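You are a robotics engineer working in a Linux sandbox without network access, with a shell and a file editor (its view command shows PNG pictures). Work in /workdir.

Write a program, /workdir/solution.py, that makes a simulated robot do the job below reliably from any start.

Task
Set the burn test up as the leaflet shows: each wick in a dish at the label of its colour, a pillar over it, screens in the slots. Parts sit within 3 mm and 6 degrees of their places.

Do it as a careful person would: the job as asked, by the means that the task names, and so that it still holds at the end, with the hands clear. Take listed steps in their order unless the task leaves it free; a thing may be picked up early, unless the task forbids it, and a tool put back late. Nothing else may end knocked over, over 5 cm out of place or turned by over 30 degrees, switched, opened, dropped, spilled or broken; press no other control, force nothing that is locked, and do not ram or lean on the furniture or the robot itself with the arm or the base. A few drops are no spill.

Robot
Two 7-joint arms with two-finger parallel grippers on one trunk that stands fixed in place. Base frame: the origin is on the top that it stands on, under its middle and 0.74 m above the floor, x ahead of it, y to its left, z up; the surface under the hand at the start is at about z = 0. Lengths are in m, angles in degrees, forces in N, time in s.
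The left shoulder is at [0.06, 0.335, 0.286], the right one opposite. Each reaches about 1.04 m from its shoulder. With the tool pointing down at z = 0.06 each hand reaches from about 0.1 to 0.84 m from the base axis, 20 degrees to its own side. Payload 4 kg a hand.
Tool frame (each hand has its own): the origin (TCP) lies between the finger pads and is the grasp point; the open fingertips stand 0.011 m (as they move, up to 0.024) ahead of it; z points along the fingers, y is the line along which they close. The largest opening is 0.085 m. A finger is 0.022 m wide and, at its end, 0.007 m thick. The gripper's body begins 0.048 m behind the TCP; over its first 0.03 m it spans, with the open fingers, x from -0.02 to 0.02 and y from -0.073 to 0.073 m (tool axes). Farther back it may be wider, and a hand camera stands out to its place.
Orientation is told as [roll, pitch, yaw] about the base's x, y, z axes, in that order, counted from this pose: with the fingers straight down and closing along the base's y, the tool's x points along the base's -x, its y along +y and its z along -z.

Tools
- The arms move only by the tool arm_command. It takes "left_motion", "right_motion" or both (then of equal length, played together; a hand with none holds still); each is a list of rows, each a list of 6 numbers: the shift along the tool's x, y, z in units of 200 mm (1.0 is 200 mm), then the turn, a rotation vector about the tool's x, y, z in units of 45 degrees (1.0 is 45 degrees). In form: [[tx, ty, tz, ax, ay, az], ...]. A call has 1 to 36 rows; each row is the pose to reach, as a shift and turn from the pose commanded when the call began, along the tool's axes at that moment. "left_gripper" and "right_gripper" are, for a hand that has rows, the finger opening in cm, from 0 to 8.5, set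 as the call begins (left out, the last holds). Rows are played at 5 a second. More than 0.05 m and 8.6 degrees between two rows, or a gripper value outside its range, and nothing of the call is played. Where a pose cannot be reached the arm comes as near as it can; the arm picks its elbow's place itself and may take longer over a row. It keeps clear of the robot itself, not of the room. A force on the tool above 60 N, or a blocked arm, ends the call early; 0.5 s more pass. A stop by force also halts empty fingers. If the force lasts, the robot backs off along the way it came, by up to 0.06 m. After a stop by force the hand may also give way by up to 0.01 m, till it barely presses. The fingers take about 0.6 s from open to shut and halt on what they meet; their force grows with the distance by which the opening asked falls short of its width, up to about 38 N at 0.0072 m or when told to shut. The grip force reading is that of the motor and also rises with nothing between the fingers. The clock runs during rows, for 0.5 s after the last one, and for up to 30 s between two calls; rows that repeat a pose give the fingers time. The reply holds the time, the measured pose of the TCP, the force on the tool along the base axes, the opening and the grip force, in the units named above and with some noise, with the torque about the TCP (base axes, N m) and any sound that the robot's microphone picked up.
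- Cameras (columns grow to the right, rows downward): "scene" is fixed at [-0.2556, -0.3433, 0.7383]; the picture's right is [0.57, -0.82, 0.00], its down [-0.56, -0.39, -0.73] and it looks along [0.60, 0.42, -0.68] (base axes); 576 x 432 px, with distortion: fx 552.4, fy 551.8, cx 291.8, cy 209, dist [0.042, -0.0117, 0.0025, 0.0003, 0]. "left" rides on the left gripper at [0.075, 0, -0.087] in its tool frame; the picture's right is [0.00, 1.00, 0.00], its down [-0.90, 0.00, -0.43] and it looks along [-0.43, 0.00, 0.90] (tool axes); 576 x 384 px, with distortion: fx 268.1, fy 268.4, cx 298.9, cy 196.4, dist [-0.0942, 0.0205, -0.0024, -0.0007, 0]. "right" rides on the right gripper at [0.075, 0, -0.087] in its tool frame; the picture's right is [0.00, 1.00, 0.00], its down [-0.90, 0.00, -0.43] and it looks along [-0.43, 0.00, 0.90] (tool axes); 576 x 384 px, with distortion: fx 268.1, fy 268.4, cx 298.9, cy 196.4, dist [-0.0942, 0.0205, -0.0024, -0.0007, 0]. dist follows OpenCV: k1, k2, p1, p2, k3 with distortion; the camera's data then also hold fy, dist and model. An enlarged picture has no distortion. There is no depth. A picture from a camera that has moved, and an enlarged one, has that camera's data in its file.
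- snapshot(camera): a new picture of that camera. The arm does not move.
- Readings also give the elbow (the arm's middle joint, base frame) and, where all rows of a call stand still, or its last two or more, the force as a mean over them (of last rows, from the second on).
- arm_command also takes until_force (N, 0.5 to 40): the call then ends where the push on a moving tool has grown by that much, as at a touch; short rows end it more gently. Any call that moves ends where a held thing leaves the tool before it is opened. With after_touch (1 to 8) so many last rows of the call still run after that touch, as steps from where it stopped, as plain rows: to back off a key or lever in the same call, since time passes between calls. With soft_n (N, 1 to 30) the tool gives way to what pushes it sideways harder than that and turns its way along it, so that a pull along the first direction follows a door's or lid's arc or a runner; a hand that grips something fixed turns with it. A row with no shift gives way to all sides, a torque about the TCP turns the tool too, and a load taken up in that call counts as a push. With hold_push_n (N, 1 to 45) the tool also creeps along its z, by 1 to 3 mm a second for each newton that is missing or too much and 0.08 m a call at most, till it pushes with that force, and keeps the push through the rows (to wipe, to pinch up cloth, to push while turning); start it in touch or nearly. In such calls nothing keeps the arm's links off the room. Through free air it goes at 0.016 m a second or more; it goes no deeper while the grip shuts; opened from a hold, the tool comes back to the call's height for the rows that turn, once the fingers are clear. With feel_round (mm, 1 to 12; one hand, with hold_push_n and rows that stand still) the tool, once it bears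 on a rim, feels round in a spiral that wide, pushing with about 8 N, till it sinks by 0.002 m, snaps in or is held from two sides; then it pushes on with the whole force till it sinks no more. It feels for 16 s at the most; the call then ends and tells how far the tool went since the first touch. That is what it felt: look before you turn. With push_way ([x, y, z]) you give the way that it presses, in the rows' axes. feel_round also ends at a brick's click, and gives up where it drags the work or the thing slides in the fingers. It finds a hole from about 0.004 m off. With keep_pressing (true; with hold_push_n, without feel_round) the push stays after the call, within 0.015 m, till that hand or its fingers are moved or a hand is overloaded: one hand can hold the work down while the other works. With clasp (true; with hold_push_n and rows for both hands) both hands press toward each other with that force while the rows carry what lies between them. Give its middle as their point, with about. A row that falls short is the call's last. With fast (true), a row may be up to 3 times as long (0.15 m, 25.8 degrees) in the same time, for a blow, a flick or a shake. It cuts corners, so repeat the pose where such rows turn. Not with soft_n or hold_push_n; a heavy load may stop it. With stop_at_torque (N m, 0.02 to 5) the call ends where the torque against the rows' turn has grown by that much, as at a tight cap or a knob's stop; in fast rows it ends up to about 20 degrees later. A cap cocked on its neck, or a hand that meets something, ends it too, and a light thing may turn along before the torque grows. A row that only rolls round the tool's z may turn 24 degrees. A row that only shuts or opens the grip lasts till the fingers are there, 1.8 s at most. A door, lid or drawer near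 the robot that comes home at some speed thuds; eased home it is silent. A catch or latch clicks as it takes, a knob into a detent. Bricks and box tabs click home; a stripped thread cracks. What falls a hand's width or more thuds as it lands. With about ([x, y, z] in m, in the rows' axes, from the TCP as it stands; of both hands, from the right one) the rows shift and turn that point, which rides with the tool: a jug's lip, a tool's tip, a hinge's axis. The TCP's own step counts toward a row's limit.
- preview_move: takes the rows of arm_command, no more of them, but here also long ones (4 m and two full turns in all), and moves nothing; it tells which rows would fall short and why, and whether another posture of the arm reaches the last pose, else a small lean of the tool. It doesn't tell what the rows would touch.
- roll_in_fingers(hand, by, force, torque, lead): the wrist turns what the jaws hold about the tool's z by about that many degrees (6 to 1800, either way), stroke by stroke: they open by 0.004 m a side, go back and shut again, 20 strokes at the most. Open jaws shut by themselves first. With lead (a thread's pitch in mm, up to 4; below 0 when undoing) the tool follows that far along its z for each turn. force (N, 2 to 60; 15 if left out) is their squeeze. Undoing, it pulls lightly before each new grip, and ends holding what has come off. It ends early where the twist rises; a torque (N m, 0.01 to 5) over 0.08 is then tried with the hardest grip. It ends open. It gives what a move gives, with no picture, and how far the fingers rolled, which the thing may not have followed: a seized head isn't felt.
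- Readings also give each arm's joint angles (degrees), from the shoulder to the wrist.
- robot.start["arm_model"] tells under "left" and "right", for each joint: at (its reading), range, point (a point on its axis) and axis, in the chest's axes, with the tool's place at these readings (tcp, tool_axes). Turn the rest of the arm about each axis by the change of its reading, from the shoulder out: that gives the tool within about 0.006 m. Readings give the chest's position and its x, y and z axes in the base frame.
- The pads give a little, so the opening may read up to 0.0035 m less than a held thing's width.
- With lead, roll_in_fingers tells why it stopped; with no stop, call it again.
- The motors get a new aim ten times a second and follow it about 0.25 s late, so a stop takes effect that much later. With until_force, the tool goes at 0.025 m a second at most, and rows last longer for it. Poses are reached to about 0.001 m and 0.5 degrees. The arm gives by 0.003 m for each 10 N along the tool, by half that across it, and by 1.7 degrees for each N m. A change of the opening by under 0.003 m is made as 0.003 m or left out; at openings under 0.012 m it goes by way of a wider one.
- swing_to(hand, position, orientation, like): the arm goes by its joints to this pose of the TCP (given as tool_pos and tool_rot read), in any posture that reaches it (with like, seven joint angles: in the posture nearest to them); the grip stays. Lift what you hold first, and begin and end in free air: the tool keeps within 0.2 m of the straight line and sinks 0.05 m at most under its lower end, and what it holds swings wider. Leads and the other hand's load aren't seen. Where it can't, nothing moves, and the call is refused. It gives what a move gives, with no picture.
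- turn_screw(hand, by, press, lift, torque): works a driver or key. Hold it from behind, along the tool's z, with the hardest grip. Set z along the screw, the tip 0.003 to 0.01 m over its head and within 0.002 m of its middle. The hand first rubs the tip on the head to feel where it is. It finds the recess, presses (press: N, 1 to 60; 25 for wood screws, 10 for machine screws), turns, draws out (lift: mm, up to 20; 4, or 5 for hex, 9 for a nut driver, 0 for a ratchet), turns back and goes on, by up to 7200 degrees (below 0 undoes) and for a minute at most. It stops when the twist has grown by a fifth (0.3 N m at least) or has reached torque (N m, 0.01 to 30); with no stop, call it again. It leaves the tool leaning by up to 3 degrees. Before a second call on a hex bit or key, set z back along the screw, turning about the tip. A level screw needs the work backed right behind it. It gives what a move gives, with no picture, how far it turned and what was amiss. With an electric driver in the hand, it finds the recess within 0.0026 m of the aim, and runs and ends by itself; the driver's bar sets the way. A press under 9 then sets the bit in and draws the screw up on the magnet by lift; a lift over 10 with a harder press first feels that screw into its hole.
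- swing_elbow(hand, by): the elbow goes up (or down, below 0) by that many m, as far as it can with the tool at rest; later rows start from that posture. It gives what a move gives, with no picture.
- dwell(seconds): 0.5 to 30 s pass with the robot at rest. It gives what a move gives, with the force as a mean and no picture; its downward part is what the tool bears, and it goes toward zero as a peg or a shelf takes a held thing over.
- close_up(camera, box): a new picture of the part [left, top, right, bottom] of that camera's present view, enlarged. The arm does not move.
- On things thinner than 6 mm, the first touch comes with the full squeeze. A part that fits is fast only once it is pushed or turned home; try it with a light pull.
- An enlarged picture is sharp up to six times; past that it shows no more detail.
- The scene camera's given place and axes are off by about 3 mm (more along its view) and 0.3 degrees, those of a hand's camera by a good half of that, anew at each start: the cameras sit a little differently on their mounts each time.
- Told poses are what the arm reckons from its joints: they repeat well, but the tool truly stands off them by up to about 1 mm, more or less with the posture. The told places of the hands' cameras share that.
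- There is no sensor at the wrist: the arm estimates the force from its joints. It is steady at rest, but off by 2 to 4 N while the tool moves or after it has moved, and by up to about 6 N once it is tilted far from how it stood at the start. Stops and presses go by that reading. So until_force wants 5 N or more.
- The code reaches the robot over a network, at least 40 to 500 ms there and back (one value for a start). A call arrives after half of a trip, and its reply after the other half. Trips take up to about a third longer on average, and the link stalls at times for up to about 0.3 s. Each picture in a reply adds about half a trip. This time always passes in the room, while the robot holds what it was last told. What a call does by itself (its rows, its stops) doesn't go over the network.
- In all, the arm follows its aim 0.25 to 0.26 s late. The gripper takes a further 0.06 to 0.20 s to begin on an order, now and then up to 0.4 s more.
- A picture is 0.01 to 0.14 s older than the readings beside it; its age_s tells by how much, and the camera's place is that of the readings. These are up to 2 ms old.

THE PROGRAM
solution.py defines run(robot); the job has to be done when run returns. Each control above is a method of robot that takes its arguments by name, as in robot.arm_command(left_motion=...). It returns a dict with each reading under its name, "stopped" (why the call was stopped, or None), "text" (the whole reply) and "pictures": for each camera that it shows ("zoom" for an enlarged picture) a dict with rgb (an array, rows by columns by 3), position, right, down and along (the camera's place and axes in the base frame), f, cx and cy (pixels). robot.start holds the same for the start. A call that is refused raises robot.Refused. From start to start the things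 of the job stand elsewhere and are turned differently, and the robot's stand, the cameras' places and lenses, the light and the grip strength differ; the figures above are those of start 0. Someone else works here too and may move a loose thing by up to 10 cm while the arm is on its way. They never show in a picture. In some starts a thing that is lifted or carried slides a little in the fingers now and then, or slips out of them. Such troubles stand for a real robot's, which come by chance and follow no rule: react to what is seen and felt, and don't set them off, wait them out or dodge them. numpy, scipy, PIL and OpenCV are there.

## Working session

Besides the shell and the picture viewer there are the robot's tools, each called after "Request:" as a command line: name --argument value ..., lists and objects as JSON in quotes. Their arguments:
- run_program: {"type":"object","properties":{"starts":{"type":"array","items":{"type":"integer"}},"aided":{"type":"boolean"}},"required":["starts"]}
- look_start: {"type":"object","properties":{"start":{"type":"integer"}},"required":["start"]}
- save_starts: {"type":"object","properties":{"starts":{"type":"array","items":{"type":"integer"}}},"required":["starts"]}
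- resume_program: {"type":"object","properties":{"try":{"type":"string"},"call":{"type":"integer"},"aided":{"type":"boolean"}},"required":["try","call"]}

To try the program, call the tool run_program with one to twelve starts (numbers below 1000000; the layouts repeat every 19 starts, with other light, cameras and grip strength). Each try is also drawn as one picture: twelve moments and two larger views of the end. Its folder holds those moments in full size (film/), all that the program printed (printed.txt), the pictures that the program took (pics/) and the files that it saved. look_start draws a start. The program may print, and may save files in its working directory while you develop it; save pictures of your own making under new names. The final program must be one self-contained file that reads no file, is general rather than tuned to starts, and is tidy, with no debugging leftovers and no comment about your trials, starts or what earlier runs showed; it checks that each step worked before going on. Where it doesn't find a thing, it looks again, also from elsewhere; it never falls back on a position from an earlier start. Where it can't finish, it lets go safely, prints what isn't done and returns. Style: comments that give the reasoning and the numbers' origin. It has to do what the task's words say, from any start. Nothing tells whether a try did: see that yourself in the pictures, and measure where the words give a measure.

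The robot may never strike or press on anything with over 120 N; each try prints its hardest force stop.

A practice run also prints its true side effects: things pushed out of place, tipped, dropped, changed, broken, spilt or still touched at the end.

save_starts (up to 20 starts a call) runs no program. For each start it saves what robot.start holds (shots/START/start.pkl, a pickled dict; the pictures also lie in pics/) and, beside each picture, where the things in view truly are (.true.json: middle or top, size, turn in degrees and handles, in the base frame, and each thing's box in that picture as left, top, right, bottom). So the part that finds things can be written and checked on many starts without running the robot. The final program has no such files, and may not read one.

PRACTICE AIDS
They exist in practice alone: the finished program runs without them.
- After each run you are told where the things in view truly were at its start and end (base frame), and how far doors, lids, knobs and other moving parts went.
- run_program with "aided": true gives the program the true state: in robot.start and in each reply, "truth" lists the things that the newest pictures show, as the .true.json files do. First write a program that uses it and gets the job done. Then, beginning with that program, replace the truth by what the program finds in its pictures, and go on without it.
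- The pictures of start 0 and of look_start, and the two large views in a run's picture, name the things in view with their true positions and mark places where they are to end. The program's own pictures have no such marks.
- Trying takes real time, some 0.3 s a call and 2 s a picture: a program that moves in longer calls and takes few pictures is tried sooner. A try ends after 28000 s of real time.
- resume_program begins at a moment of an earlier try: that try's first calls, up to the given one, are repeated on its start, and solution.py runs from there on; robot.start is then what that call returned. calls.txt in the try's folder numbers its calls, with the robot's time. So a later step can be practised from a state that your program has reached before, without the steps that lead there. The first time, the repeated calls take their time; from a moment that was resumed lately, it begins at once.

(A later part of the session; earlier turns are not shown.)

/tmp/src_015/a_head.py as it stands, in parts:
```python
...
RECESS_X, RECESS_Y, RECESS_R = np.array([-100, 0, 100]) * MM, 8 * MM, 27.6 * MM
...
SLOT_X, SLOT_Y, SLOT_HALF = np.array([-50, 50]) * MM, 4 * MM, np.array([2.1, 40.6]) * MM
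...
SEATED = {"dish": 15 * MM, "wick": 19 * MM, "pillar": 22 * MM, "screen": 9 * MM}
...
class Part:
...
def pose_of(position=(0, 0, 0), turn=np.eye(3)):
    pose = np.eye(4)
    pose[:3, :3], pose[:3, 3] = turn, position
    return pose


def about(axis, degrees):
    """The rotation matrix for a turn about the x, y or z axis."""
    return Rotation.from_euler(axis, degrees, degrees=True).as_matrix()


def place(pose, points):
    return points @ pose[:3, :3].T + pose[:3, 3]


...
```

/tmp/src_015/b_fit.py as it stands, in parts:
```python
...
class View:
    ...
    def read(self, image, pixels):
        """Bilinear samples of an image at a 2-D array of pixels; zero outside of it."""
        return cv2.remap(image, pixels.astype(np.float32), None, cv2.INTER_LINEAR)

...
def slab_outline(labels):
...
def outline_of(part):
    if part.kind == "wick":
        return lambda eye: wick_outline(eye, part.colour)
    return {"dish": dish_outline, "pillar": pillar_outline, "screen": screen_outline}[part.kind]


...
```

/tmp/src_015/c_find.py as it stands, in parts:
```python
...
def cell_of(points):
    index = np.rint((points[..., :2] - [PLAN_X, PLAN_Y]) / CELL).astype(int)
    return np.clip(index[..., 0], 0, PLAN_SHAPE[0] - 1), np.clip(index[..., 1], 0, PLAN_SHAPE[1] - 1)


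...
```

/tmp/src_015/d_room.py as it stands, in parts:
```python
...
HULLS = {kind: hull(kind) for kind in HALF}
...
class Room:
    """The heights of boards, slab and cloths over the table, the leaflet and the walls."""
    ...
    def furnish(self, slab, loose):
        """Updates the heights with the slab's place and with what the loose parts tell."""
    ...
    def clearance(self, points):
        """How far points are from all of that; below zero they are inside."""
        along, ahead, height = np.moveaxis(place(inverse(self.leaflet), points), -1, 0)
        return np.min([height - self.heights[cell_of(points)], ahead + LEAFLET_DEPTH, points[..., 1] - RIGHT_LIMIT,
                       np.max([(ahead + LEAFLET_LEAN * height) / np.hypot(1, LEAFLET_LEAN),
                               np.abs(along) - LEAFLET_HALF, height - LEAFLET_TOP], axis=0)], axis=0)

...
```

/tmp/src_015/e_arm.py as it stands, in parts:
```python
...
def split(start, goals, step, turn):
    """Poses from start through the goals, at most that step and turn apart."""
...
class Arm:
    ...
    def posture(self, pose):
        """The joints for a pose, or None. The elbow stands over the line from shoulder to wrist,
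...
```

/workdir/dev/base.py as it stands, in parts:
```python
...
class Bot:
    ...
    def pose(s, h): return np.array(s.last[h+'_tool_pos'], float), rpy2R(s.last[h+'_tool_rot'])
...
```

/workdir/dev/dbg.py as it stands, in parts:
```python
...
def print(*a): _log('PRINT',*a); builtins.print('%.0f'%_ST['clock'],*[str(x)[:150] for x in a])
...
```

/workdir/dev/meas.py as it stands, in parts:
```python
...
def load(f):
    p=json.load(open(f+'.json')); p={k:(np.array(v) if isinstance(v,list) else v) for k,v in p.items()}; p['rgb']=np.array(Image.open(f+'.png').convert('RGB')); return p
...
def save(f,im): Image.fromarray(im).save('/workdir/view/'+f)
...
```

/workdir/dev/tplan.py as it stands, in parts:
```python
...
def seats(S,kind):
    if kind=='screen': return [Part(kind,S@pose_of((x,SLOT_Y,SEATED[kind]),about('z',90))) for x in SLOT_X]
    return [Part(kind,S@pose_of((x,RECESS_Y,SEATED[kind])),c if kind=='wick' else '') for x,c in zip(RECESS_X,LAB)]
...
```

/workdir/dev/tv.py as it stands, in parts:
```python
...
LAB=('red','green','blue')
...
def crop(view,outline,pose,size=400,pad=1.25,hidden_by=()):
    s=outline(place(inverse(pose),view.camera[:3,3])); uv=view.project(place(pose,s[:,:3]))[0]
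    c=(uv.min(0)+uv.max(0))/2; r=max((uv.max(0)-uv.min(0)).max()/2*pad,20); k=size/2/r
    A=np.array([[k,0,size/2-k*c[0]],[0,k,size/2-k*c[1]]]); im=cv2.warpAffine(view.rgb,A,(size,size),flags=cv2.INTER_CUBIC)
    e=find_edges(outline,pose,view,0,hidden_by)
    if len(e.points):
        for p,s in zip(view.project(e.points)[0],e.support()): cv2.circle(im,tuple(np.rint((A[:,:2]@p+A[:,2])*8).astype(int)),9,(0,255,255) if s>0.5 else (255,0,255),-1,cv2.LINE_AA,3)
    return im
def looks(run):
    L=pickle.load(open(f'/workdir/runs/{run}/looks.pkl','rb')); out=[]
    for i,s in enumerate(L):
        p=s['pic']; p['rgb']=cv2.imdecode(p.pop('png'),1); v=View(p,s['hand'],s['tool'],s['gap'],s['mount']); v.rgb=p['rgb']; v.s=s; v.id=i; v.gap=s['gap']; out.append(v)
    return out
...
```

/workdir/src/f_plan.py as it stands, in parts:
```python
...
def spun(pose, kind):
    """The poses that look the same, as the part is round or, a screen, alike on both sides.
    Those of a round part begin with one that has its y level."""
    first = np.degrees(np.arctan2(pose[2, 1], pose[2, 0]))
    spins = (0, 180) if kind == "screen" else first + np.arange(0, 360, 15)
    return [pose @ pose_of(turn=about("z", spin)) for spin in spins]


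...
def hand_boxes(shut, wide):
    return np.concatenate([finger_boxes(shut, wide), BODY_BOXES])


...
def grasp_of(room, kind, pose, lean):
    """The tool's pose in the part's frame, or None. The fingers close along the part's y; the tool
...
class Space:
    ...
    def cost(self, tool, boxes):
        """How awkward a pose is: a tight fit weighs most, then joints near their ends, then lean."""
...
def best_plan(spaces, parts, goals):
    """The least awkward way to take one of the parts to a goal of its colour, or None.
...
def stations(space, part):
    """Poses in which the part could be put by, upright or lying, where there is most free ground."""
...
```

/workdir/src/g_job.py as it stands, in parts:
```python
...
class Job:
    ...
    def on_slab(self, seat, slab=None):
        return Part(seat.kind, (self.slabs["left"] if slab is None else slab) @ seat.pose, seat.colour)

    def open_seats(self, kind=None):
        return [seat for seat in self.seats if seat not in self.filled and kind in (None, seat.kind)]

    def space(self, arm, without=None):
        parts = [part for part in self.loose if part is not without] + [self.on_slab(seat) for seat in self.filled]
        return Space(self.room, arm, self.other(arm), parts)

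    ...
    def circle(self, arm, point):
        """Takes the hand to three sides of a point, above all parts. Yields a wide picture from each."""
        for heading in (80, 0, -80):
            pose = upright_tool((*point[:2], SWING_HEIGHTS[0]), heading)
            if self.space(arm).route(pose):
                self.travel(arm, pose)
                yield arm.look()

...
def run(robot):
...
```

```bash
cd /workdir; for s in 30 31 33 36; do echo == $s; grep -E "INSPECT|CHECK|PRINT" runs/017_start$s/log.txt | cut -c1-170 | head -42 | tail -22; done
```

```text
== 30
 545.4   fit v99 pillar 0.78 moved [-0.3  0.2  0.1] 0.1deg err [-0.7  0.3  0.1] tilt 0.1/0 CHECK n3
 583.6 INSPECT ['pillar']
 597.5   fit v116 pillar 0.73 moved [-0.3  0.6 -0.3] 0.2deg err [-0.5  0.1 -0.3] tilt 0.2/0 CHECK n3
 643.0 INSPECT ['pillar']
 662.5   fit v125 pillar 0.79 moved [0.2 0.  0.1] 0.2deg err [-0.5  0.3  0.3] tilt 0.2/0 CHECK n3
 705.5 INSPECT ['screen']
 718.6   fit v134 screen 0.55 moved [-1.1 -0.8  0.4] 1.7deg err [-1.1 -1.1  0. ] tilt 1.6/1 yaw 83.6/-97.0 CHECK n3
 765.6 INSPECT ['screen']
 787.2   fit v143 screen 0.57 moved [-1.3  0.3 -1. ] 2.1deg err [-1.   0.5 -1.5] tilt 2.1/2 yaw 83.0/-97.0 CHECK n3
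 787.2 INSPECT ['pillar', 'pillar', 'pillar', 'screen', 'screen']
 812.4   fit v149 pillar 0.00 moved [0.1 0.4 0.2] 0.5deg err [ 0.1 -0.2  0.2] tilt 0.5/0 CHECK n3
 812.4 PRINT A pillar is not at its place.
 812.4   fit v150 pillar 0.77 moved [ 0.2  0.1 -0.1] 0.1deg err [-0.6  0.3 -0.1] tilt 0.1/0 CHECK n3
 812.4   fit v151 pillar 0.89 moved [-0.2  0.1 -0.5] 0.1deg err [-0.7  0.1 -0.5] tilt 0.1/0 CHECK n3
 812.4   fit v152 screen 0.66 moved [-1.4  0.6 -1.1] 1.8deg err [-1.2 -0.1 -1.6] tilt 1.8/1 yaw 82.8/-97.0 CHECK n3
 812.4   fit v153 screen 0.55 moved [-1.5  0.3 -0.9] 1.8deg err [-1.1  0.4 -1.3] tilt 1.8/2 yaw 83.0/-97.0 CHECK n3
 812.4 PRINT Trouble: a pillar is not in sight
 855.5 INSPECT ['pillar', 'pillar', 'pillar', 'screen', 'screen']
 883.2   fit v179 pillar 0.96 moved [-0.   0.4  0.2] 0.4deg err [-0.  -0.1  0.3] tilt 0.4/0 CHECK n3
 883.2   fit v180 pillar 0.76 moved [ 0.2  0.1 -0.1] 0.2deg err [-0.6  0.4  0.1] tilt 0.2/0 CHECK n3
 883.2   fit v181 pillar 0.89 moved [-0.3  0.  -0.5] 0.1deg err [-0.7  0.1 -0.3] tilt 0.1/0 CHECK n3
 883.2   fit v182 screen 0.64 moved [-1.4  0.5 -1.1] 1.4deg err [-1.2 -0.1 -1.4] tilt 1.3/1 yaw 82.8/-97.0 CHECK n3
== 31
 302.8   fit v49 red wick 0.76 moved [-0.4 -0.3  0.7] 0.1deg err [ 0.1 -0.2  0.6] tilt 0.1/0 CHECK n3
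 330.5 INSPECT ['blue wick']
 348.0   fit v58 blue wick 0.79 moved [ 1.  -0.3  0.9] 0.1deg err [-0.   0.8  1. ] tilt 0.1/0 CHECK n3
 375.7 INSPECT ['green wick']
 393.8   fit v67 green wick 0.71 moved [ 0.8 -0.8  1.4] 0.1deg err [0.4 0.3 1.5] tilt 0.1/0 CHECK n3
 425.4 INSPECT ['pillar']
 445.1   fit v76 pillar 0.77 moved [ 1.  -0.8  0.2] 0.3deg err [0.4 0.3 0.1] tilt 0.3/0 CHECK n3
 477.2 INSPECT ['pillar']
 495.9   fit v85 pillar 0.71 moved [ 0.6 -0.4  0.3] 0.3deg err [0.3 0.6 0.2] tilt 0.3/0 CHECK n3
 531.6 INSPECT ['pillar']
 550.1   fit v94 pillar 0.74 moved [ 1.1 -1.6  0.2] 0.2deg err [-0.1  0.7  0.5] tilt 0.2/0 CHECK n3
 592.3 INSPECT ['screen']
 608.1   fit v103 screen 0.57 moved [-0.2 -2.3 -0.6] 3.7deg err [-0.3 -0.6 -0.1] tilt 3.7/4 yaw -177.8/-178.0 CHECK n3
 653.9 INSPECT ['screen']
 669.3   fit v112 screen 0.58 moved [-0.4 -0.9 -0.6] 1.9deg err [-0.3 -0.1 -1. ] tilt 1.9/1 yaw -177.8/-178.0 CHECK n3
 669.3 INSPECT ['pillar', 'pillar', 'pillar', 'screen', 'screen']
 698.4   fit v118 pillar 0.91 moved [ 1.1 -0.5  0.2] 0.3deg err [0.6 0.6 0.3] tilt 0.3/0 CHECK n3
 698.4   fit v119 pillar 0.86 moved [ 0.2 -0.4 -0.5] 0.3deg err [-0.1  0.6 -0.3] tilt 0.3/0 CHECK n3
 698.4   fit v120 pillar 0.91 moved [ 1.  -1.5 -0.4] 0.2deg err [-0.2  0.4 -0.2] tilt 0.2/0 CHECK n3
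 698.4   fit v121 screen 0.65 moved [-0.1 -2.2 -0.9] 3.8deg err [ 0.5 -0.  -0.3] tilt 3.8/4 yaw -177.8/-178.0 CHECK n3
 698.4   fit v122 screen 0.61 moved [-0.1 -1.5 -0.7] 1.1deg err [ 0.7 -0.3 -1.1] tilt 1.0/1 yaw -178.4/-178.0 CHECK n3
 702.4 PRINT The burn test is set up.
== 33
 648.1   fit v114 pillar 0.81 moved [-0.6  0.7  0.5] 0.3deg err [-1.3  0.4  0.5] tilt 0.3/0 CHECK n3
 648.1   fit v115 pillar 0.81 moved [-0.8 -0.1  0.4] 0.2deg err [-1.5 -0.2  0.3] tilt 0.2/0 CHECK n3
 648.1   fit v116 pillar 0.78 moved [-1.   0.2 -0.1] 0.0deg err [-1.5  0.2 -0.1] tilt 0.0/0 CHECK n3
 688.9 INSPECT ['screen']
 702.3   fit v129 screen 0.52 moved [ 2.3 -0.8 -1. ] 3.4deg err [-1.  -0.  -0.6] tilt 3.4/4 yaw 70.2/-110.0 CHECK n3
 745.1 INSPECT ['screen']
 757.7   fit v138 screen 0.54 moved [ 2.5 -0.4 -0.8] 4.0deg err [-0.7  0.3 -0.4] tilt 4.0/4 yaw 70.4/-110.0 CHECK n3
 757.7 INSPECT ['pillar', 'pillar', 'pillar', 'screen', 'screen']
 786.8   fit v144 pillar 0.00 moved [0. 0. 0.] 0.0deg err [-0.8 -0.4  0.2] tilt 0.0/0 CHECK n3
 786.8 PRINT A pillar is not at its place.
 786.8   fit v145 pillar 0.77 moved [-0.8 -0.1  0.1] 0.2deg err [-1.5 -0.4  0.4] tilt 0.2/0 CHECK n3
 786.8   fit v146 pillar 0.78 moved [-1.   0.  -0.3] 0.1deg err [-1.6 -0.1 -0.1] tilt 0.1/0 CHECK n3
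 786.8   fit v147 screen 0.62 moved [ 2.4 -0.7 -0.8] 3.2deg err [-1.7  0.3 -0.1] tilt 3.2/4 yaw 70.0/-110.0 CHECK n3
 786.8   fit v148 screen 0.57 moved [ 2.4 -0.5 -1.2] 4.0deg err [-1.6  0.6 -0.4] tilt 4.0/4 yaw 70.3/-110.0 CHECK n3
 786.8 PRINT Trouble: a pillar is not in sight
 825.5 INSPECT ['pillar', 'pillar', 'pillar', 'screen', 'screen']
 851.6   fit v174 pillar 0.00 moved [0. 0. 0.] 0.0deg err [-0.9 -0.4  0.1] tilt 0.0/0 CHECK n3
 851.6 PRINT A pillar is not at its place.
 851.6   fit v175 pillar 0.74 moved [-0.7 -0.2  0.1] 0.1deg err [-1.5 -0.4  0.1] tilt 0.1/0 CHECK n3
 851.6   fit v176 pillar 0.84 moved [-0.8  0.3 -0.3] 0.1deg err [-1.5  0.2 -0.2] tilt 0.1/0 CHECK n3
 851.6   fit v177 screen 0.62 moved [ 2.5 -0.6 -0.6] 3.2deg err [-1.7  0.3  0. ] tilt 3.2/4 yaw 70.1/-110.0 CHECK n3
 851.6   fit v178 screen 0.57 moved [ 2.5 -0.5 -0.8] 4.0deg err [-1.6  0.6 -0.2] tilt 4.0/4 yaw 70.2/-110.0 CHECK n3
== 36
 677.0 INSPECT ['screen']
 688.3   fit v115 screen 0.53 moved [ 2.2 -0.2 -0.4] 3.0deg err [0.1 0.3 0.3] tilt 3.0/4 yaw -101.8/-102.0 CHECK n3
 688.3 INSPECT ['pillar', 'pillar', 'pillar', 'screen', 'screen']
 715.7   fit v121 pillar 0.90 moved [ 2.2  0.2 -0.4] 0.2deg err [ 0.3  0.7 -0.2] tilt 0.2/0 CHECK n3
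 715.7   fit v122 pillar 0.74 moved [ 0.6  1.2 -0.9] 1.1deg err [-0.   1.4 -0.8] tilt 1.1/0 CHECK n3
 715.7   fit v123 pillar 0.00 moved [0. 0. 0.] 0.0deg err [-0.5  0.9  0.1] tilt 0.0/0 CHECK n3
 715.7 PRINT A pillar is not at its place.
 715.7   fit v124 screen 0.60 moved [ 2.4 -0.4 -1.6] 4.0deg err [ 0.5  1.4 -1. ] tilt 4.0/4 yaw -102.0/-102.0 CHECK n3
 715.7   fit v125 screen 0.62 moved [ 2.2 -0.8 -1.2] 3.5deg err [ 0.4  0.7 -0.6] tilt 3.5/4 yaw -102.2/-102.0 CHECK n3
 715.7 PRINT Trouble: a pillar is not in sight
 750.2 INSPECT ['pillar', 'pillar', 'pillar', 'screen', 'screen']
 774.5   fit v151 pillar 0.91 moved [ 2.   0.5 -0.2] 0.1deg err [0.4 1.  0. ] tilt 0.1/0 CHECK n3
 774.5   fit v152 pillar 0.76 moved [0.8 1.  0. ] 0.1deg err [0.3 1.3 0.3] tilt 0.1/0 CHECK n3
 774.5   fit v153 pillar 0.00 moved [0. 0. 0.] 0.0deg err [-0.3  0.9  0.2] tilt 0.0/0 CHECK n3
 774.5 PRINT A pillar is not at its place.
 774.5   fit v154 screen 0.59 moved [ 2.3 -0.3 -1.1] 4.1deg err [ 0.5  1.5 -0.4] tilt 4.1/4 yaw -102.1/-102.0 CHECK n3
 774.5   fit v155 screen 0.61 moved [ 2.4 -0.8 -1.1] 2.9deg err [ 0.8  0.7 -0.4] tilt 2.9/4 yaw -102.1/-102.0 CHECK n3
 812.6 INSPECT ['pillar']
 827.1   fit v172 pillar 0.70 moved [-0.2  0.2 -0.2] 1.1deg err [ 0.1 -0.1  0.3] tilt 1.1/0 CHECK n3
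 827.1 INSPECT ['pillar', 'pillar', 'pillar', 'screen', 'screen']
 854.7   fit v178 pillar 0.93 moved [ 2.   0.3 -0.2] 0.1deg err [ 0.3  0.9 -0.1] tilt 0.1/0 CHECK n3
 854.7   fit v179 pillar 0.79 moved [ 0.7  1.1 -0.2] 0.1deg err [ 0.2  1.4 -0.1] tilt 0.1/0 CHECK n3
```

```bash
cd /workdir; for s in 30 31 32 33 34 35 36 39 41 42; do echo -n "$s: "; grep -E "screen.*CHECK" runs/017_start$s/log.txt | tail -2 | sed 's/.*tilt \([^ ]*\).*/\1/' | tr '\n' ' '; grep "PLAN screen" runs/017_start$s/log.txt | awk '{printf "%s %s | ", $4,$6}'; echo; done; grep -n -A28 "PLAN screen" runs/017_start33/log.txt | head -32 | cut -c1-190
```

```text
30: 1.3/1 1.7/2 right 0 | left 10 | 
31: 3.8/4 1.0/1 right 0 | right 0 | 
32: 4.2/4 2.9/4 right 0 | right 0 | 
33: 3.2/4 4.0/4 right 0 | right 0 | right 0 | 
34: 1.0/1 1.9/1 right 0 | right 0 | 
35: 3.9/4 2.7/4 right 0 | right 0 | 
36: 4.0/4 3.6/4 right 0 | right 0 | 
39: 0.6/1 4.1/4 right 0 | right 0 | 
41: 3.6/4 3.1/4 right 0 | right 0 | right 0 | 
42: 2.5/2 3.1/4 right 0 | right 10 | 
258: 566.0 PLAN screen right lean 0 tilt 2 cost 0.3 [383.2 -94.8  56.2] -> [269.  181.9  56.5] 
259- 570.6    swing#282 l [330. 520. 360.] dq 6
260- 574.4    swing#283 r [380.5 -94.4 160. ] dq 2
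261- 575.5    mv#284 r [379.9 -94.6 147.4] e [-0.6 -0.2 -0.3] 0.3deg F [ 1.2 -0.3  0. ] gap 84.7 q [ 35  23  -2 111   3  45  50] 
262- 575.5   fit v100 screen 0.86 moved [-0.3 -0.8 -1.3] 0.6deg err [-1.1 -0.6 -2.1] tilt 1.3/2 yaw 90.3/-90.0
263- 577.1    mv#286 r [381.2 -96.4 146.6] e [ 0.3 -0.4  0.2] 0.2deg F [ 0.8 -0.2 -1.2] gap 18.1 q [ 34  23  -3 111   2  45  52] 
264- 580.2    mv#287 r [381.5 -95.8  96.2] e [-0.5 -0.1 -0.2] 0.2deg F [ 1.5 -0.7 -0.2] gap 18.1 q [ 34  29  -3 114   3  36  51] 
265- 581.9    mv#288 r [382.  -95.7  96.4] e [0. 0. 0.] 0.4deg F [ 3.2 -0.8  0.3] gap 2.9 q [ 34  28  -3 114   3  36  51] 
266- 583.5   STOPPED stopped in row 5 (right hand): the held thing left the tool; the commanded pose is now the measured one
267- 583.5    mv#289 r [381.9 -93.8 191.8] e [ 112.9 -275.7   -2.2] 20.0deg F [ 0.9  0.2 -0.5] gap 0.0 q [ 36  19  -2 106   2  54  52] stopped in row 5 (right hand): the held thing left the 
268- 585.4    mv#290 r [382.  -93.8 191.8] e [0.1 0.  0. ] 0.0deg F [ 0.9  0.2 -0.4] gap 18.1 q [ 36  19  -2 106   2  54  52] 
269- 586.9    mv#291 r [380.6 -93.9 241.9] e [ 0.  -0.4  0.1] 0.1deg F [ 0.7  0.3 -1.4] gap 18.1 q [ 35  15  -2 101   2  62  52] 
270- 589.1    mv#292 r [380.7 -94.  241.5] e [ 0.1 -0.5 -0.3] 0.0deg F [ 0.7  0.3 -1.2] gap 85.1 q [ 35  15  -2 101   2  62  52] 
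271- 589.1 PRINT Trouble: the right arm was stopped: stopped in row 5 (right hand): the held thing left the tool; the commanded pose is now the measured one
272- 593.2    swing#294 r [ 440. -160.  320.] dq 1
273- 612.8    swing#309 l [440. 480. 320.] dq 1
274- 626.2 INSPECT ['pillar', 'pillar', 'pillar']
275- 636.0    swing#323 l [317.4 168.7 160. ] dq 2
276- 642.1    swing#328 l [317.4 168.7 160. ] dq 1
277- 648.1    swing#333 l [317.4 168.7 160. ] dq 2
278- 648.1   slab v113 0.81 n880 [ 0.   0.1 -0. ] 0.01deg
279- 648.1   fit v114 pillar 0.81 moved [-0.6  0.7  0.5] 0.3deg err [-1.3  0.4  0.5] tilt 0.3/0 CHECK n3
280- 648.1   fit v115 pillar 0.81 moved [-0.8 -0.1  0.4] 0.2deg err [-1.5 -0.2  0.3] tilt 0.2/0 CHECK n3
281- 648.1   fit v116 pillar 0.78 moved [-1.   0.2 -0.1] 0.0deg err [-1.5  0.2 -0.1] tilt 0.0/0 CHECK n3
282- 648.1 SURVEY [('screen', [381.0, -98.0, 56.0], 4), ('screen', [448.0, -94.0, 56.0], 1)]
283: 648.1 PLAN screen right lean 0 tilt 1 cost 0.3 [448.1 -94.1  56.1] -> [269.  181.9  56.5] 
284- 653.4    swing#338 l [330. 520. 360.] dq 9
285- 657.6    swing#339 r [448.1 -95.2 160. ] dq 2
286- 658.6    mv#340 r [447.3 -94.9 147.9] e [-0.8  0.3  0.3] 0.2deg F [ 0.7 -0.2 -0.6] gap 85.1 q [29 29 -2 99  1 51 58] 
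287- 658.6   fit v125 screen 0.78 moved [-0.3 -1.1 -0.7] 0.6deg err [-1.2 -0.2 -1.6] tilt 0.3/0 yaw 90.7/-90.0
288- 660.3    mv#342 r [447.3 -95.  147.5] e [-0.4  0.6  0.5] 0.2deg F [ 0.8 -0.7 -0.4] gap 18.1 q [29 29 -2 99  1 51 59] 
289- 663.2    mv#343 r [446.8 -95.3  97.2] e [-1.   0.1  0.2] 0.3deg F [ 0.5 -1.1  0.4] gap 18.1 q [ 29  34  -2 102   2  43  58] 
```

```bash
cd /workdir; awk '$1>100 && $1<130' runs/017_start39/log.txt | cut -c1-220; grep -E "SURVEY|PLAN|PRINT" runs/017_start39/log.txt | cut -c1-420
```

```text
 105.2    swing#44 r [305.2 -43.  160. ] dq 2
 106.1    mv#45 r [304.7 -43.5 139.3] e [-0.5 -0.5 -0.6] 0.2deg F [-0.4 -1.6  1.7] gap 85.3 q [ 48  22  -2 114   1  44 -22] 
 106.1   fit v18 pillar 0.77 moved [ 0.1  0.2 -0.8] 0.8deg err [-0.  -1.2  0.1] tilt 88.3/90
 106.1 SURVEY [('dish', [213.0, 436.0, 18.0], 21), ('dish', [420.0, 408.0, 19.0], 0), ('dish', [352.0, 460.0, 19.0], 0), ('red wick', [242.0, 553.0, 42.0], 0), ('green wick', [289.0, 510.0, 43.0], 0), ('blue wick', [507.
 106.1 PLAN dish left lean 0 tilt 0 cost 0.3 [419.8 408.2  19. ] -> [427.4 215.1  25. ] 
 107.4    mv#47 r [304.7 -43.2 160.4] e [-0.5 -0.2  0.4] 0.2deg F [ 0.8 -2.3  0.4] gap 85.3 q [ 48  20  -2 112   1  48 -22] 
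 110.3    swing#48 r [ 360. -300.  360.] dq 5
 113.1    swing#49 l [419.8 408.2 160. ] dq 0
 114.4    mv#50 l [420.1 408.1  89.6] e [ 0.3 -0.1 -0.1] 0.2deg F [-0.9 -0.5  1.6] gap 85.3 q [-12  27   0 119   0  34  -2] 
 114.4   fit v19 dish 0.90 moved [-0.1 -0.2 -0.3] 0.0deg err [-0.4 -0.1 -0.3] tilt 0.0/0
 116.0    mv#52 l [419.9 408.3  89.4] e [0.3 0.4 0.1] 0.2deg F [-1.1 -0.6  1.4] gap 68.4 q [-12  27   0 119   0  34  -2] 
 119.2    mv#53 l [419.9 408.4  45.3] e [0.3 0.5 6. ] 0.6deg F [1.9 1.3 2.8] gap 68.4 q [-11  33   1 121   0  26  -3] TOUCH
 120.7    mv#54 l [419.8 408.4  45.6] e [-0.1  0.   0.3] 0.4deg F [2.9 2.3 3.4] gap 68.4 q [-12  33   0 121   0  26  -2] 
 122.2    mv#55 l [419.4 408.2  94.7] e [-0.4  0.3 -0.6] 0.7deg F [ 0.  -0.3  1.1] gap 68.4 q [-12  27   0 118   0  35  -2] 
 123.9    mv#56 l [419.6 408.2  94.4] e [-0.2  0.3 -0.9] 0.7deg F [ 0.  -0.4  1.3] gap 85.3 q [-12  27   0 118   0  35  -2] 
 123.9 PRINT Trouble: the left arm was stopped: stopped in row 11 (left hand): the force on the tool changed by as much as was asked; the commanded pose now lies on the row's line, as far along as the tool got
 127.7    swing#58 l [440. 480. 320.] dq 1
 106.1 SURVEY [('dish', [213.0, 436.0, 18.0], 21), ('dish', [420.0, 408.0, 19.0], 0), ('dish', [352.0, 460.0, 19.0], 0), ('red wick', [242.0, 553.0, 42.0], 0), ('green wick', [289.0, 510.0, 43.0], 0), ('blue wick', [507.0, 455.0, 6.0], 99), ('pillar', [105.0, -15.0, 26.0], 0), ('pillar', [316.0, -46.0, 35.0], 0), ('pillar', [182.0, -109.0, 19.0], 92), ('screen', [382.0, -47.0, 56.0], 2), ('screen', [447.0, -48.0, 56.
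 106.1 PLAN dish left lean 0 tilt 0 cost 0.3 [419.8 408.2  19. ] -> [427.4 215.1  25. ] 
 123.9 PRINT Trouble: the left arm was stopped: stopped in row 11 (left hand): the force on the tool changed by as much as was asked; the commanded pose now lies on the row's line, as far along as the tool got
 179.7 SURVEY [('dish', [213.0, 436.0, 18.0], 21), ('dish', [423.0, 473.0, 19.0], 0), ('dish', [352.0, 460.0, 19.0], 0), ('green wick', [289.0, 510.0, 43.0], 0), ('red wick', [242.0, 553.0, 42.0], 0), ('blue wick', [507.0, 455.0, 7.0], 97), ('pillar', [106.0, -14.0, 26.0], 0), ('pillar', [316.0, -46.0, 35.0], 0), ('pillar', [180.0, -110.0, 18.0], 89), ('screen', [382.0, -47.0, 56.0], 1), ('screen', [447.0, -47.0, 56.
 179.7 PLAN dish left lean 0 tilt 0 cost 0.2 [422.7 472.7  19. ] -> [427.4 215.1  25. ] 
 227.9 PLAN dish left lean 10 tilt 0 cost 0.5 [351.9 459.9  19. ] -> [327.6 221.4  25. ] 
 272.4 PLAN dish right lean -30 tilt 21 cost 1.3 [212.8 436.   18. ] -> [227.8 227.8  25. ] 
 321.1 PLAN green wick left lean 10 tilt 0 cost 0.4 [289.1 510.4  43. ] -> [327.6 221.4  53. ] 
 403.3 PLAN red wick left lean 20 tilt 0 cost 0.8 [241.5 552.7  42. ] -> [227.8 227.8  53. ] 
 484.9 PRINT Trouble: there is no free way to move a wick
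 595.0 SURVEY [('blue wick', [507.0, 454.0, 6.0], 97), ('pillar', [106.0, -15.0, 26.0], 0), ('pillar', [316.0, -46.0, 35.0], 0), ('pillar', [182.0, -109.0, 19.0], 92), ('screen', [382.0, -47.0, 55.0], 2), ('screen', [447.0, -48.0, 55.0], 2)]
 595.0 PRINT Trouble: there is no free way to move a wick
 706.2 SURVEY [('blue wick', [507.0, 454.0, 6.0], 99), ('pillar', [106.0, -15.0, 26.0], 0), ('pillar', [316.0, -46.0, 35.0], 0), ('pillar', [182.0, -110.0, 19.0], 92), ('screen', [382.0, -47.0, 56.0], 2), ('screen', [447.0, -48.0, 56.0], 2)]
 706.2 PLAN blue wick left lean -80 tilt 99 cost 1.0 [507.3 454.5   5.7] -> [166.  515.7   5.3] STATION
 743.9 PLAN blue wick left lean 60 tilt 97 cost 3.4 [165.1 514.5   6.2] -> [427.4 215.1  53. ] 
 810.9 PLAN pillar left lean 60 tilt 92 cost 4.4 [ 182.  -109.5   19.3] -> [227.8 227.8  48. ] 
 875.4 PLAN pillar left lean 0 tilt 0 cost 0.1 [316.5 -46.3  35. ] -> [427.4 215.1  48. ] 
 929.0 PLAN pillar left lean 20 tilt 0 cost 1.2 [105.9 -14.9  26. ] -> [327.6 221.4  48. ] 
 987.4 PLAN screen right lean 0 tilt 2 cost 0.3 [447.1 -47.8  55.6] -> [277.4 220.6  56.5] 
1039.7 PLAN screen right lean 0 tilt 2 cost 0.3 [382.1 -47.   55.8] -> [377.2 214.3  56.5] 
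1127.8 PRINT The burn test is set up.
```

```bash
cd /workdir; awk '$1>860 && $1<1062' runs/017_start42/log.txt | grep -v "slab v" | cut -c1-170 | head -90
```

```text
 863.7    swing#467 l [273.1 169.  160. ] dq 0
 869.4    swing#473 l [273.1 169.  160. ] dq 1
 869.4   fit v177 pillar 0.75 moved [ 1.   0.7 -0.4] 0.8deg err [-0.1 -0.3 -0.2] tilt 0.8/0 CHECK n3
 869.4   fit v178 pillar 0.79 moved [ 0.4  1.9 -0.7] 0.2deg err [-0.5  1.  -0.5] tilt 0.2/0 CHECK n3
 869.4   fit v179 screen 0.56 moved [ 1.1 -0.3 -1.3] 2.4deg err [ 0.3 -0.5 -1.7] tilt 2.3/2 yaw -71.9/-71.0 CHECK n3
 869.4   fit v180 screen 0.64 moved [ 1.9  1.  -1.1] 3.0deg err [-0.6 -0.1 -0.4] tilt 3.0/4 yaw -71.3/-71.0 CHECK n3
 869.4 SURVEY [('pillar', [156.0, 127.0, 45.0], 0)]
 869.4 PLAN pillar right lean 0 tilt 0 cost 0.7 [155.5 127.3  45. ] -> [155.2 127.3  48. ] 
 874.5    swing#479 l [330. 520. 360.] dq 10
 878.3    swing#480 r [155.5 127.3 160. ] dq 1
 879.3    mv#481 r [155.6 127.5 117.2] e [ 0.1  0.2 -0.5] 0.2deg F [-1.9 -1.6  0.7] gap 84.8 q [ 77  34  -1  98   1  48 -49] 
 879.3   fit v191 pillar 0.80 moved [ 0.  -1.1  1. ] 0.1deg err [-1.4 -1.9 -2. ] tilt 0.1/0
 880.8    mv#483 r [155.4 126.4 118.2] e [-0.   0.2 -0.5] 0.3deg F [-1.8 -0.5  0. ] gap 52.1 q [ 77  34  -1  98   1  48 -49] 
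 883.5    mv#484 r [155.5 126.3  68.4] e [-0.   0.2 -0.3] 0.3deg F [-1.2 -1.4  1.1] gap 52.1 q [ 77  38  -1 101   1  41 -49] 
 885.4    mv#485 r [155.5 126.2  68.6] e [-0.   0.1 -0.1] 0.3deg F [-0.9 -1.   0.4] gap 37.2 q [ 77  38  -1 101   1  41 -49] 
 886.5    mv#486 r [155.5 127.6 109. ] e [0.3 0.3 0.3] 0.3deg F [-0.2 -0.8 -1.1] gap 37.2 q [ 76  34  -2  99   2  46 -46] 
 886.5   fit v192 pillar 0.85 moved [-0.6  0.   1.7] 0.4deg err [-0.2 -1.7 -1.1] tilt 0.2/0 HELD
 888.3   STOPPED stopped in row 1 (right hand): the held thing left the tool; the commanded pose is now the measured one
 888.3    mv#488 r [155.6 125.9 135.6] e [ 0.3 -0.2 -3. ] 0.2deg F [-1.4 -0.7 -1.4] gap 33.9 q [ 76  32  -2  98   2  50 -46] stopped in row 1 (right hand): the held thing
 890.1    mv#489 r [155.7 125.9 135.4] e [ 0.1  0.  -0.2] 0.0deg F [-1.6 -0.6 -1. ] gap 52.1 q [ 76  32  -2  98   2  50 -46] 
 891.5    mv#490 r [155.5 125.5 186.3] e [-0.1 -0.1  0.7] 0.1deg F [-0.9 -0.4 -0.2] gap 52.1 q [ 76  28  -3  94   2  58 -46] 
 893.4    mv#491 r [155.4 125.6 185.6] e [-0.2  0.   0. ] 0.0deg F [-1.1 -1.1 -0.6] gap 84.8 q [ 76  28  -3  94   2  58 -46] 
 893.4 PRINT Trouble: the right arm was stopped: stopped in row 1 (right hand): the held thing left the tool; the commanded pose is now the measured one
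 897.9    swing#493 r [ 440. -160.  320.] dq 1
 913.0    swing#508 l [440. 480. 320.] dq 1
 924.3 INSPECT ['pillar', 'pillar', 'pillar', 'screen', 'screen']
 938.3    swing#522 l [249.5 160.7 160. ] dq 1
 944.1    swing#529 l [249.5 160.7 160. ] dq 3
 949.9    swing#536 l [249.5 160.7 160. ] dq 1
 949.9   fit v206 pillar 0.84 moved [ 0.7  1.1 -0.4] 0.2deg err [-0.4  0.1 -0.3] tilt 0.2/0 CHECK n3
 949.9   fit v207 pillar 0.72 moved [ 0.7  1.7 -0.8] 1.2deg err [-0.2  0.9 -0.7] tilt 1.2/0 CHECK n3
 949.9   fit v208 pillar 0.00 moved [0. 0. 0.] 0.0deg err [0.3 0.3 0.1] tilt 0.0/0 CHECK n3
 949.9 PRINT A pillar is not at its place.
 949.9   fit v209 screen 0.58 moved [ 1.2  0.5 -1.1] 2.1deg err [ 0.4  0.4 -1.5] tilt 2.1/2 yaw -71.3/-71.0 CHECK n3
 949.9   fit v210 screen 0.61 moved [ 2.   0.9 -1.3] 2.9deg err [-0.5 -0.1 -0.7] tilt 2.9/4 yaw -71.3/-71.0 CHECK n3
 949.9 SURVEY [('pillar', [155.0, 127.0, 50.0], 0)]
 949.9 PLAN pillar right lean 0 tilt 0 cost 0.2 [155.  126.6  50. ] -> [155.2 127.3  48. ] 
 959.9    swing#543 l [330. 520. 360.] dq 13
 963.6    swing#544 r [155.  126.6 160. ] dq 0
 964.6    mv#545 r [155.  126.9 123.1] e [-0.   0.3  0.4] 0.2deg F [-0.3 -0.6  2. ] gap 84.8 q [ 78  33   0  98   0  49 -48] 
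 964.6   fit v223 pillar 0.76 moved [ 0.  -0.3 -1.1] 0.5deg err [ 0.  -0.7  0.9] tilt 0.5/0
 966.1    mv#547 r [156.3 126.4 121.9] e [ 0.9 -0.4  0.3] 0.2deg F [-1.3 -0.4  2. ] gap 52.1 q [ 78  33   0  97   0  50 -48] 
 968.9    mv#548 r [155.5 126.3  71.3] e [ 0.4 -0.1 -0.3] 0.2deg F [-0.6 -0.5  2.2] gap 52.1 q [ 78  38   0 100   0  42 -48] 
 970.5    mv#549 r [155.5 126.2  72.2] e [ 0.4 -0.2  0.6] 0.2deg F [-0.5 -0.6  1.1] gap 37.2 q [ 78  38   0 100   0  42 -48] 
 971.7    mv#550 r [155.7 126.9 109.4] e [ 0.5 -0.4  0.7] 0.1deg F [-1.6 -0.8 -0.9] gap 37.2 q [ 77  34  -2  99   1  47 -46] 
 971.7   fit v224 pillar 0.81 moved [-0.8 -0.7 -1.8] 0.2deg err [-0.8 -1.1 -0.4] tilt 0.3/1 HELD
 974.0    mv#552 r [156.7 125.9 142.7] e [ 0.8 -0.5  0.5] 0.3deg F [-1.3 -0.7 -2.1] gap 37.2 q [ 77  31  -2  97   1  52 -45] 
 974.0   fit v225 pillar 0.85 moved [-0.1 -0.1 -0.2] 0.1deg err [-0.6 -0.6 -0.1] tilt 0.3/1 HELD
 975.1    mv#554 r [156.6 125.8 142.4] e [ 0.2 -0.9 -0. ] 0.3deg F [-1.4 -0.9 -2. ] gap 37.2 q [ 77  31  -2  97   1  52 -45] 
 982.3    mv#555 r [157.1 127.1  81.4] e [ 0.7  0.4 11. ] 0.3deg F [-1.4 -0.6  1.1] gap 37.2 q [ 77  37  -2 100   2  43 -46] TOUCH
 982.3   lower -> 9.0
 984.1    mv#556 r [156.5 126.7 146.6] e [-0.6 -0.4 -0.8] 0.0deg F [-1.7 -1.  -1.1] gap 37.2 q [ 77  31  -2  96   1  53 -45] 
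 984.1   fit v226 pillar 0.90 moved [0.1 0.  0.1] 0.2deg err [-0.8 -0.8  0. ] tilt 0.3/1 HELD
 985.1    mv#558 r [154.8 125.9 142. ] e [-1.5  0.2 -0.4] 0.4deg F [-0.7 -0.7  1. ] gap 37.2 q [ 77  32  -2  96   2  53 -46] 
 985.1   fit v227 pillar 0.88 moved [-0.1 -0.  -0.1] 0.1deg err [-0.7 -1.  -0.6] tilt 0.4/1 HELD
 986.1    mv#560 r [154.8 125.8 142.3] e [-1.3 -0.1 -0.1] 0.4deg F [-0.5 -0.8  1.1] gap 37.2 q [ 77  32  -2  96   2  53 -46] 
 993.4    mv#561 r [154.9 125.8  81.8] e [-1.2 -0.1 11.2] 0.4deg F [-1.1 -1.8  1.9] gap 37.2 q [ 77  37  -2 100   2  44 -46] TOUCH
 993.4   lower -> 9.4
 994.4    mv#562 r [155.6 125.9 148.5] e [0.7 0.1 1.1] 0.1deg F [-1.  -0.7 -0.9] gap 37.2 q [ 77  31  -2  96   2  54 -46] 
 994.4   fit v228 pillar 0.91 moved [0. 0. 0.] 0.0deg err [-0.6 -1.1 -0. ] tilt 0.4/1 HELD
 995.5    mv#564 r [156.6 127.4 141.8] e [ 0.3 -0.  -0.6] 0.2deg F [-1.5 -0.9  0.4] gap 37.2 q [ 76  32  -2  96   1  53 -46] 
 995.5   fit v229 pillar 0.91 moved [-0.  0. -0.] 0.1deg err [-0.9 -1.6 -0.7] tilt 0.1/0 HELD
 996.6    mv#566 r [156.6 127.4 142.1] e [ 0.2  0.2 -0.4] 0.1deg F [-1.4 -1.   0.3] gap 37.2 q [ 76  32  -2  96   1  53 -46] 
1003.9    mv#567 r [157.2 127.7  81.6] e [ 0.8  0.5 10.8] 0.1deg F [-0.8  0.4  2.4] gap 37.2 q [ 76  37  -2 100   2  44 -46] TOUCH
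1003.9   lower -> 9.2
1004.9    mv#568 r [156.1 126.9 148.3] e [-1.1 -0.8  0.8] 0.0deg F [-1.7  0.2 -1.2] gap 37.2 q [ 76  31  -3  96   2  54 -46] 
1004.9   fit v230 pillar 0.93 moved [0.1 0.  0.1] 0.0deg err [-0.3 -0.9 -0.6] tilt 0.1/0 HELD
1006.1    mv#570 r [156.9 125.5 141.5] e [-0.5 -1.1 -0.9] 0.4deg F [-1.1 -0.5  0.3] gap 37.2 q [ 76  31  -3  97   2  52 -46] 
1006.1   fit v231 pillar 0.90 moved [-0. -0. -0.] 0.0deg err [-0.8 -1.   0.2] tilt 0.4/1 HELD
1007.1    mv#572 r [156.9 125.7 141.7] e [-0.4 -1.2 -0.7] 0.4deg F [-1.2 -0.6  0.3] gap 37.2 q [ 76  31  -3  97   2  52 -46] 
1014.4    mv#573 r [157.3 126.9  81.4] e [ 0.  -0.  10.3] 0.4deg F [-0.9 -0.9  3.1] gap 37.2 q [ 76  37  -2 100   2  43 -46] TOUCH
1014.4   lower -> 9.0
1016.1    mv#574 r [156.4 126.2 147.1] e [-0.9 -0.7 -0.3] 0.0deg F [-0.9 -0.6 -1.6] gap 37.2 q [ 76  31  -3  96   2  53 -46] 
1016.1   fit v232 pillar 0.90 moved [-0. -0.  0.] 0.0deg err [ 0.1 -1.7 -0.3] tilt 0.4/1 HELD
1017.9    mv#576 r [154.7 126.2 143.3] e [-0.6 -0.2  0.9] 0.2deg F [-1.  -0.7 -1. ] gap 37.2 q [ 76  32  -3  96   2  53 -46] 
1017.9   fit v233 pillar 0.89 moved [-0. -0. -0.] 0.0deg err [-0.8 -1.5 -0.4] tilt 0.1/0 HELD
1018.9    mv#578 r [154.6 125.9 142.8] e [-0.6 -0.8  0.4] 0.3deg F [-1.  -0.9 -1. ] gap 37.2 q [ 76  32  -3  96   2  53 -46] 
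1026.2    mv#579 r [154.  126.1  81.2] e [-1.2 -0.6 11.3] 0.3deg F [-1.4 -1.1  1.5] gap 37.2 q [ 76  37  -3 100   2  44 -46] TOUCH
1026.2   lower -> 8.8
1027.2    mv#580 r [154.1 125.6 147.8] e [ 0.1 -0.5  0.4] 0.1deg F [-2.5 -1.5 -1. ] gap 37.2 q [ 76  31  -3  96   2  54 -46] 
1027.2   fit v234 pillar 0.89 moved [-0.  0. -0.] 0.1deg err [-0.6 -1.1 -0.5] tilt 0.1/0 HELD
1028.2    mv#582 r [157.1 125.8 142.8] e [0.4 0.2 0.4] 0.2deg F [-1.8 -1.8 -0.1] gap 37.2 q [ 76  31  -3  97   2  52 -46] 
1028.2   fit v235 pillar 0.93 moved [ 0. -0.  0.] 0.0deg err [-0.8 -1.2 -0.7] tilt 0.3/1 HELD
1029.2    mv#584 r [157.1 125.7 142.5] e [0.3 0.  0.2] 0.2deg F [-1.8 -2.  -0.5] gap 37.2 q [ 76  31  -3  97   2  52 -46] 
1036.5    mv#585 r [156.8 125.4  81.3] e [ 0.  -0.3 11.1] 0.2deg F [-0.7 -1.   1.1] gap 37.2 q [ 76  37  -3 100   3  43 -46] TOUCH
1036.5   lower -> 9.0
1037.5    mv#586 r [156.8 125.6 148.2] e [0.  0.2 0.9] 0.0deg F [-0.8  0.2 -1. ] gap 37.2 q [ 76  31  -3  96   2  53 -46] 
1037.5   fit v236 pillar 0.91 moved [-0.  0. -0.] 0.0deg err [-0.6 -0.8 -0.2] tilt 0.3/1 HELD
1038.7    mv#588 r [156.2 127.9 142.5] e [0.8 0.2 0.1] 0.3deg F [-1.  -0.4 -0.1] gap 37.2 q [ 76  32  -3  96   2  53 -46] 
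1038.7   fit v237 pillar 0.92 moved [-0.1 -0.1 -0. ] 0.0deg err [-0.3 -1.1 -0.3] tilt 0.3/0 HELD
```

```bash
cd /workdir; cat > dev/rj.py <<'E'
# rebuild a Job from a run
exec(open('/workdir/dev/tv.py').read())
class FR: Refused=RuntimeError
def rejob(run,n,filled,lay=None):
    s=int(run.split('start')[1])%19
    r=FR(); r.start=pickle.load(open(f'/workdir/shots/{s}/start.pkl','rb')); job=Job(r)
    for a in job.arms: a.tool=a.aim=a.park; a.joints=a.posture(a.park)
    V=looks(run); st=pickle.load(open(f'/workdir/runs/{run}/state{n}.pkl','rb')); st1=pickle.load(open(f'/workdir/runs/{run}/state1.pkl','rb'))
    sw=[v for v in V if v.s['tag']=='sweep']; job.sweeps=[sw[i:i+12] for i in range(0,len(sw),12)]; job.V=V
    job.slabs=st['slabs']; job.room=Room(sw[:12],st1['slabs']['left']); job.outline=slab_outline(LAB)
    job.room.furnish(job.slabs['left'],[Part(*p) for p in st1['loose']])
    job.loose=[Part(*p) for p in st['loose']]; job.room.furnish(job.slabs['left'],job.loose)
    job.seats=[Part(kind,pose_of((x,RECESS_Y,SEATED[kind])),c if kind=='wick' else '') for kind in ('dish','wick','pillar') for x,c in zip(RECESS_X,LAB)]
    job.seats+=[Part('screen',pose_of((x,SLOT_Y,SEATED['screen']),about('z',90))) for x in SLOT_X]
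    job.filled={job.seats[i] for i in filled}
    return job
def plan(job,kind):
    goals=[job.on_slab(s) for s in job.open_seats(kind)]; parts=[p for p in job.loose if p.kind==kind]
    sp=lambda part:[job.space(a,part) for a in job.arms]
    return sp,parts,goals
E
cat > /tmp/t1.py <<'E'
exec(open('/workdir/dev/rj.py').read())
np.set_printoptions(suppress=True,precision=1,linewidth=200)
for n in (3,4):
    job=rejob('017_start39',n,[0,1,2,3,4]); sp,parts,goals=plan(job,'wick'); p=parts[0]
    print(n,p.middle*1e3,p.pose[:3,2].round(3)*100,'clear',job.room.clearance(place(p.pose,HULLS['wick'])).min()*1e3)
    print(' liftable',bool(best_plan(sp,[p],[p])))
    for lean in range(-170,181,10):
        g=[(i,grasp_of(job.room,'wick',s,lean),s) for i,s in enumerate(spun(p.pose,'wick'))]; g=[x for x in g if x[1] is not None]
        if g: print('  ',lean,[(i,[round(float(S.cost(s@gr,hand_boxes(0,.018))),1) for S in sp(p)]) for i,gr,s in g])
h=job.room.heights; im=np.clip(h/0.03*255,0,255).astype(np.uint8); im=cv2.cvtColor(im,cv2.COLOR_GRAY2BGR)
im[cell_of(place(p.pose,HULLS['wick']))]=(0,0,255)
v=[v for v in job.sweeps[2] if v.hand=='left'][0]
save('a.png',np.hstack([cv2.resize(im[150:330,380:560][::-1,::-1],(400,400),interpolation=0),crop(v,outline_of(p),p.pose,400,3)]))
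E
python3 /tmp/t1.py
```

```text
3 [507.  454.    6.2] [ 97.4 -18.5 -12.9] clear 0.6750000000000003
 liftable True
   -150 [(0, [inf, inf])]
   -140 [(0, [inf, inf])]
   -130 [(0, [2.5, inf])]
   -120 [(0, [1.3, inf])]
   -110 [(0, [0.7, inf])]
   -100 [(0, [0.1, inf])]
   -90 [(0, [0.1, inf])]
   -80 [(0, [0.3, inf])]
   -70 [(0, [inf, inf])]
   -60 [(0, [inf, inf])]
   -50 [(0, [inf, inf])]
   -40 [(0, [inf, inf])]
   40 [(12, [inf, inf])]
   50 [(12, [inf, inf])]
   60 [(12, [inf, inf])]
   70 [(12, [inf, inf])]
   80 [(12, [1.2, inf])]
   90 [(12, [1.0, inf])]
   100 [(12, [0.8, inf])]
   110 [(12, [1.3, inf])]
   120 [(12, [0.8, inf])]
   130 [(12, [1.6, inf])]
   140 [(12, [4.1, inf])]
   150 [(12, [inf, inf])]
4 [507.3 454.5   5.7] [ 97.2 -18.  -14.9] clear 0.6750000000000003
 liftable True
   -150 [(0, [inf, inf])]
   -140 [(0, [inf, inf])]
   -130 [(0, [2.3, inf])]
   -120 [(0, [1.2, inf])]
   -110 [(0, [0.6, inf])]
   -100 [(0, [0.1, inf])]
   -90 [(0, [0.1, inf])]
   -80 [(0, [0.3, inf])]
   -70 [(0, [inf, inf])]
   -60 [(0, [inf, inf])]
   -50 [(0, [inf, inf])]
   -40 [(0, [inf, inf])]
   40 [(12, [inf, inf])]
   50 [(12, [inf, inf])]
   60 [(12, [inf, inf])]
   70 [(12, [inf, inf])]
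   80 [(12, [1.3, inf])]
   90 [(12, [1.0, inf])]
   100 [(12, [0.9, inf])]
   110 [(12, [1.4, inf])]
   120 [(12, [0.8, inf])]
   130 [(12, [1.5, inf])]
   140 [(12, [2.9, inf])]
   150 [(12, [inf, inf])]
```

```bash
cd /workdir; cat > /tmp/t1.py <<'E'
exec(open('/workdir/dev/rj.py').read())
np.set_printoptions(suppress=True,precision=1,linewidth=200)
for n in (3,4):
    job=rejob('017_start39',n,[0,1,2,3,4]); sp,parts,goals=plan(job,'wick'); p=parts[0]
    around=sp(p); t=time.time()
    for ch in stations(around[0],p):
        print(n,(ch[0].pose[:3,3]*1e3).round(),end=' ')
        for i,st in enumerate(ch):
            pl=best_plan(lambda _:around,[st],goals)
            if pl:
                f=best_plan(sp,[p],[st]); print('[%d %s %d c%.1f -> %s]'%(i,pl.arm.hand[0],pl.lean,pl.cost,'ok' if f else 'no'),end=' ')
        print()
    print(time.time()-t)
h=job.room.heights; im=np.clip(h/0.03*255,0,255).astype(np.uint8); im=cv2.cvtColor(im,cv2.COLOR_GRAY2BGR)
for q in job.loose: im[cell_of(place(q.pose,HULLS[q.kind]))]=(255,0,0)
for ch in stations(around[0],p): cv2.circle(im,tuple(int(x) for x in cell_of(ch[0].pose[:3,3])[::-1]),5,(0,255,0))
save('a.png',cv2.resize(im[::-1,::-1],None,fx=1.5,fy=1.5,interpolation=0))
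E
python3 /tmp/t1.py
```

```text
3 [166. 482.   0.] [0 l 20 c0.9 -> no] [1 l 50 c3.6 -> no] [2 l 60 c3.6 -> no] [3 l 60 c3.5 -> no] [4 l 50 c3.8 -> no] [8 r 50 c3.0 -> no] 
3 [150. 362.   0.] [0 r 30 c1.3 -> no] [1 l 60 c3.7 -> no] [2 l 60 c3.8 -> no] [3 l 50 c4.1 -> no] [8 l 60 c7.2 -> no] 
3 [ 474. -186.    0.] [0 l 0 c0.1 -> no] [5 l 50 c5.7 -> no] 
3 [ 150. -220.    0.] [0 l 20 c0.7 -> no] [2 l 60 c5.5 -> no] [3 l 60 c4.8 -> no] 
3 [ 150. -340.    0.] [0 r 40 c2.1 -> no] 
14.899911403656006
4 [166. 482.   0.] [0 l 20 c0.9 -> no] [1 l 50 c3.6 -> ok] [2 l 60 c3.6 -> ok] [3 l 60 c3.5 -> ok] [4 l 50 c3.8 -> no] [8 r 50 c3.0 -> no] 
4 [150. 362.   0.] [0 r 30 c1.3 -> no] [1 l 60 c3.7 -> no] [2 l 60 c3.8 -> no] [3 l 50 c4.1 -> no] [8 l 60 c7.2 -> no] 
4 [ 474. -186.    0.] [0 l 0 c0.1 -> no] [5 l 50 c5.7 -> no] 
4 [ 150. -220.    0.] [0 l 20 c0.7 -> no] [2 l 60 c5.6 -> ok] [3 l 60 c4.8 -> ok] 
4 [ 150. -340.    0.] [0 r 40 c2.1 -> no] 
15.190119743347168
```

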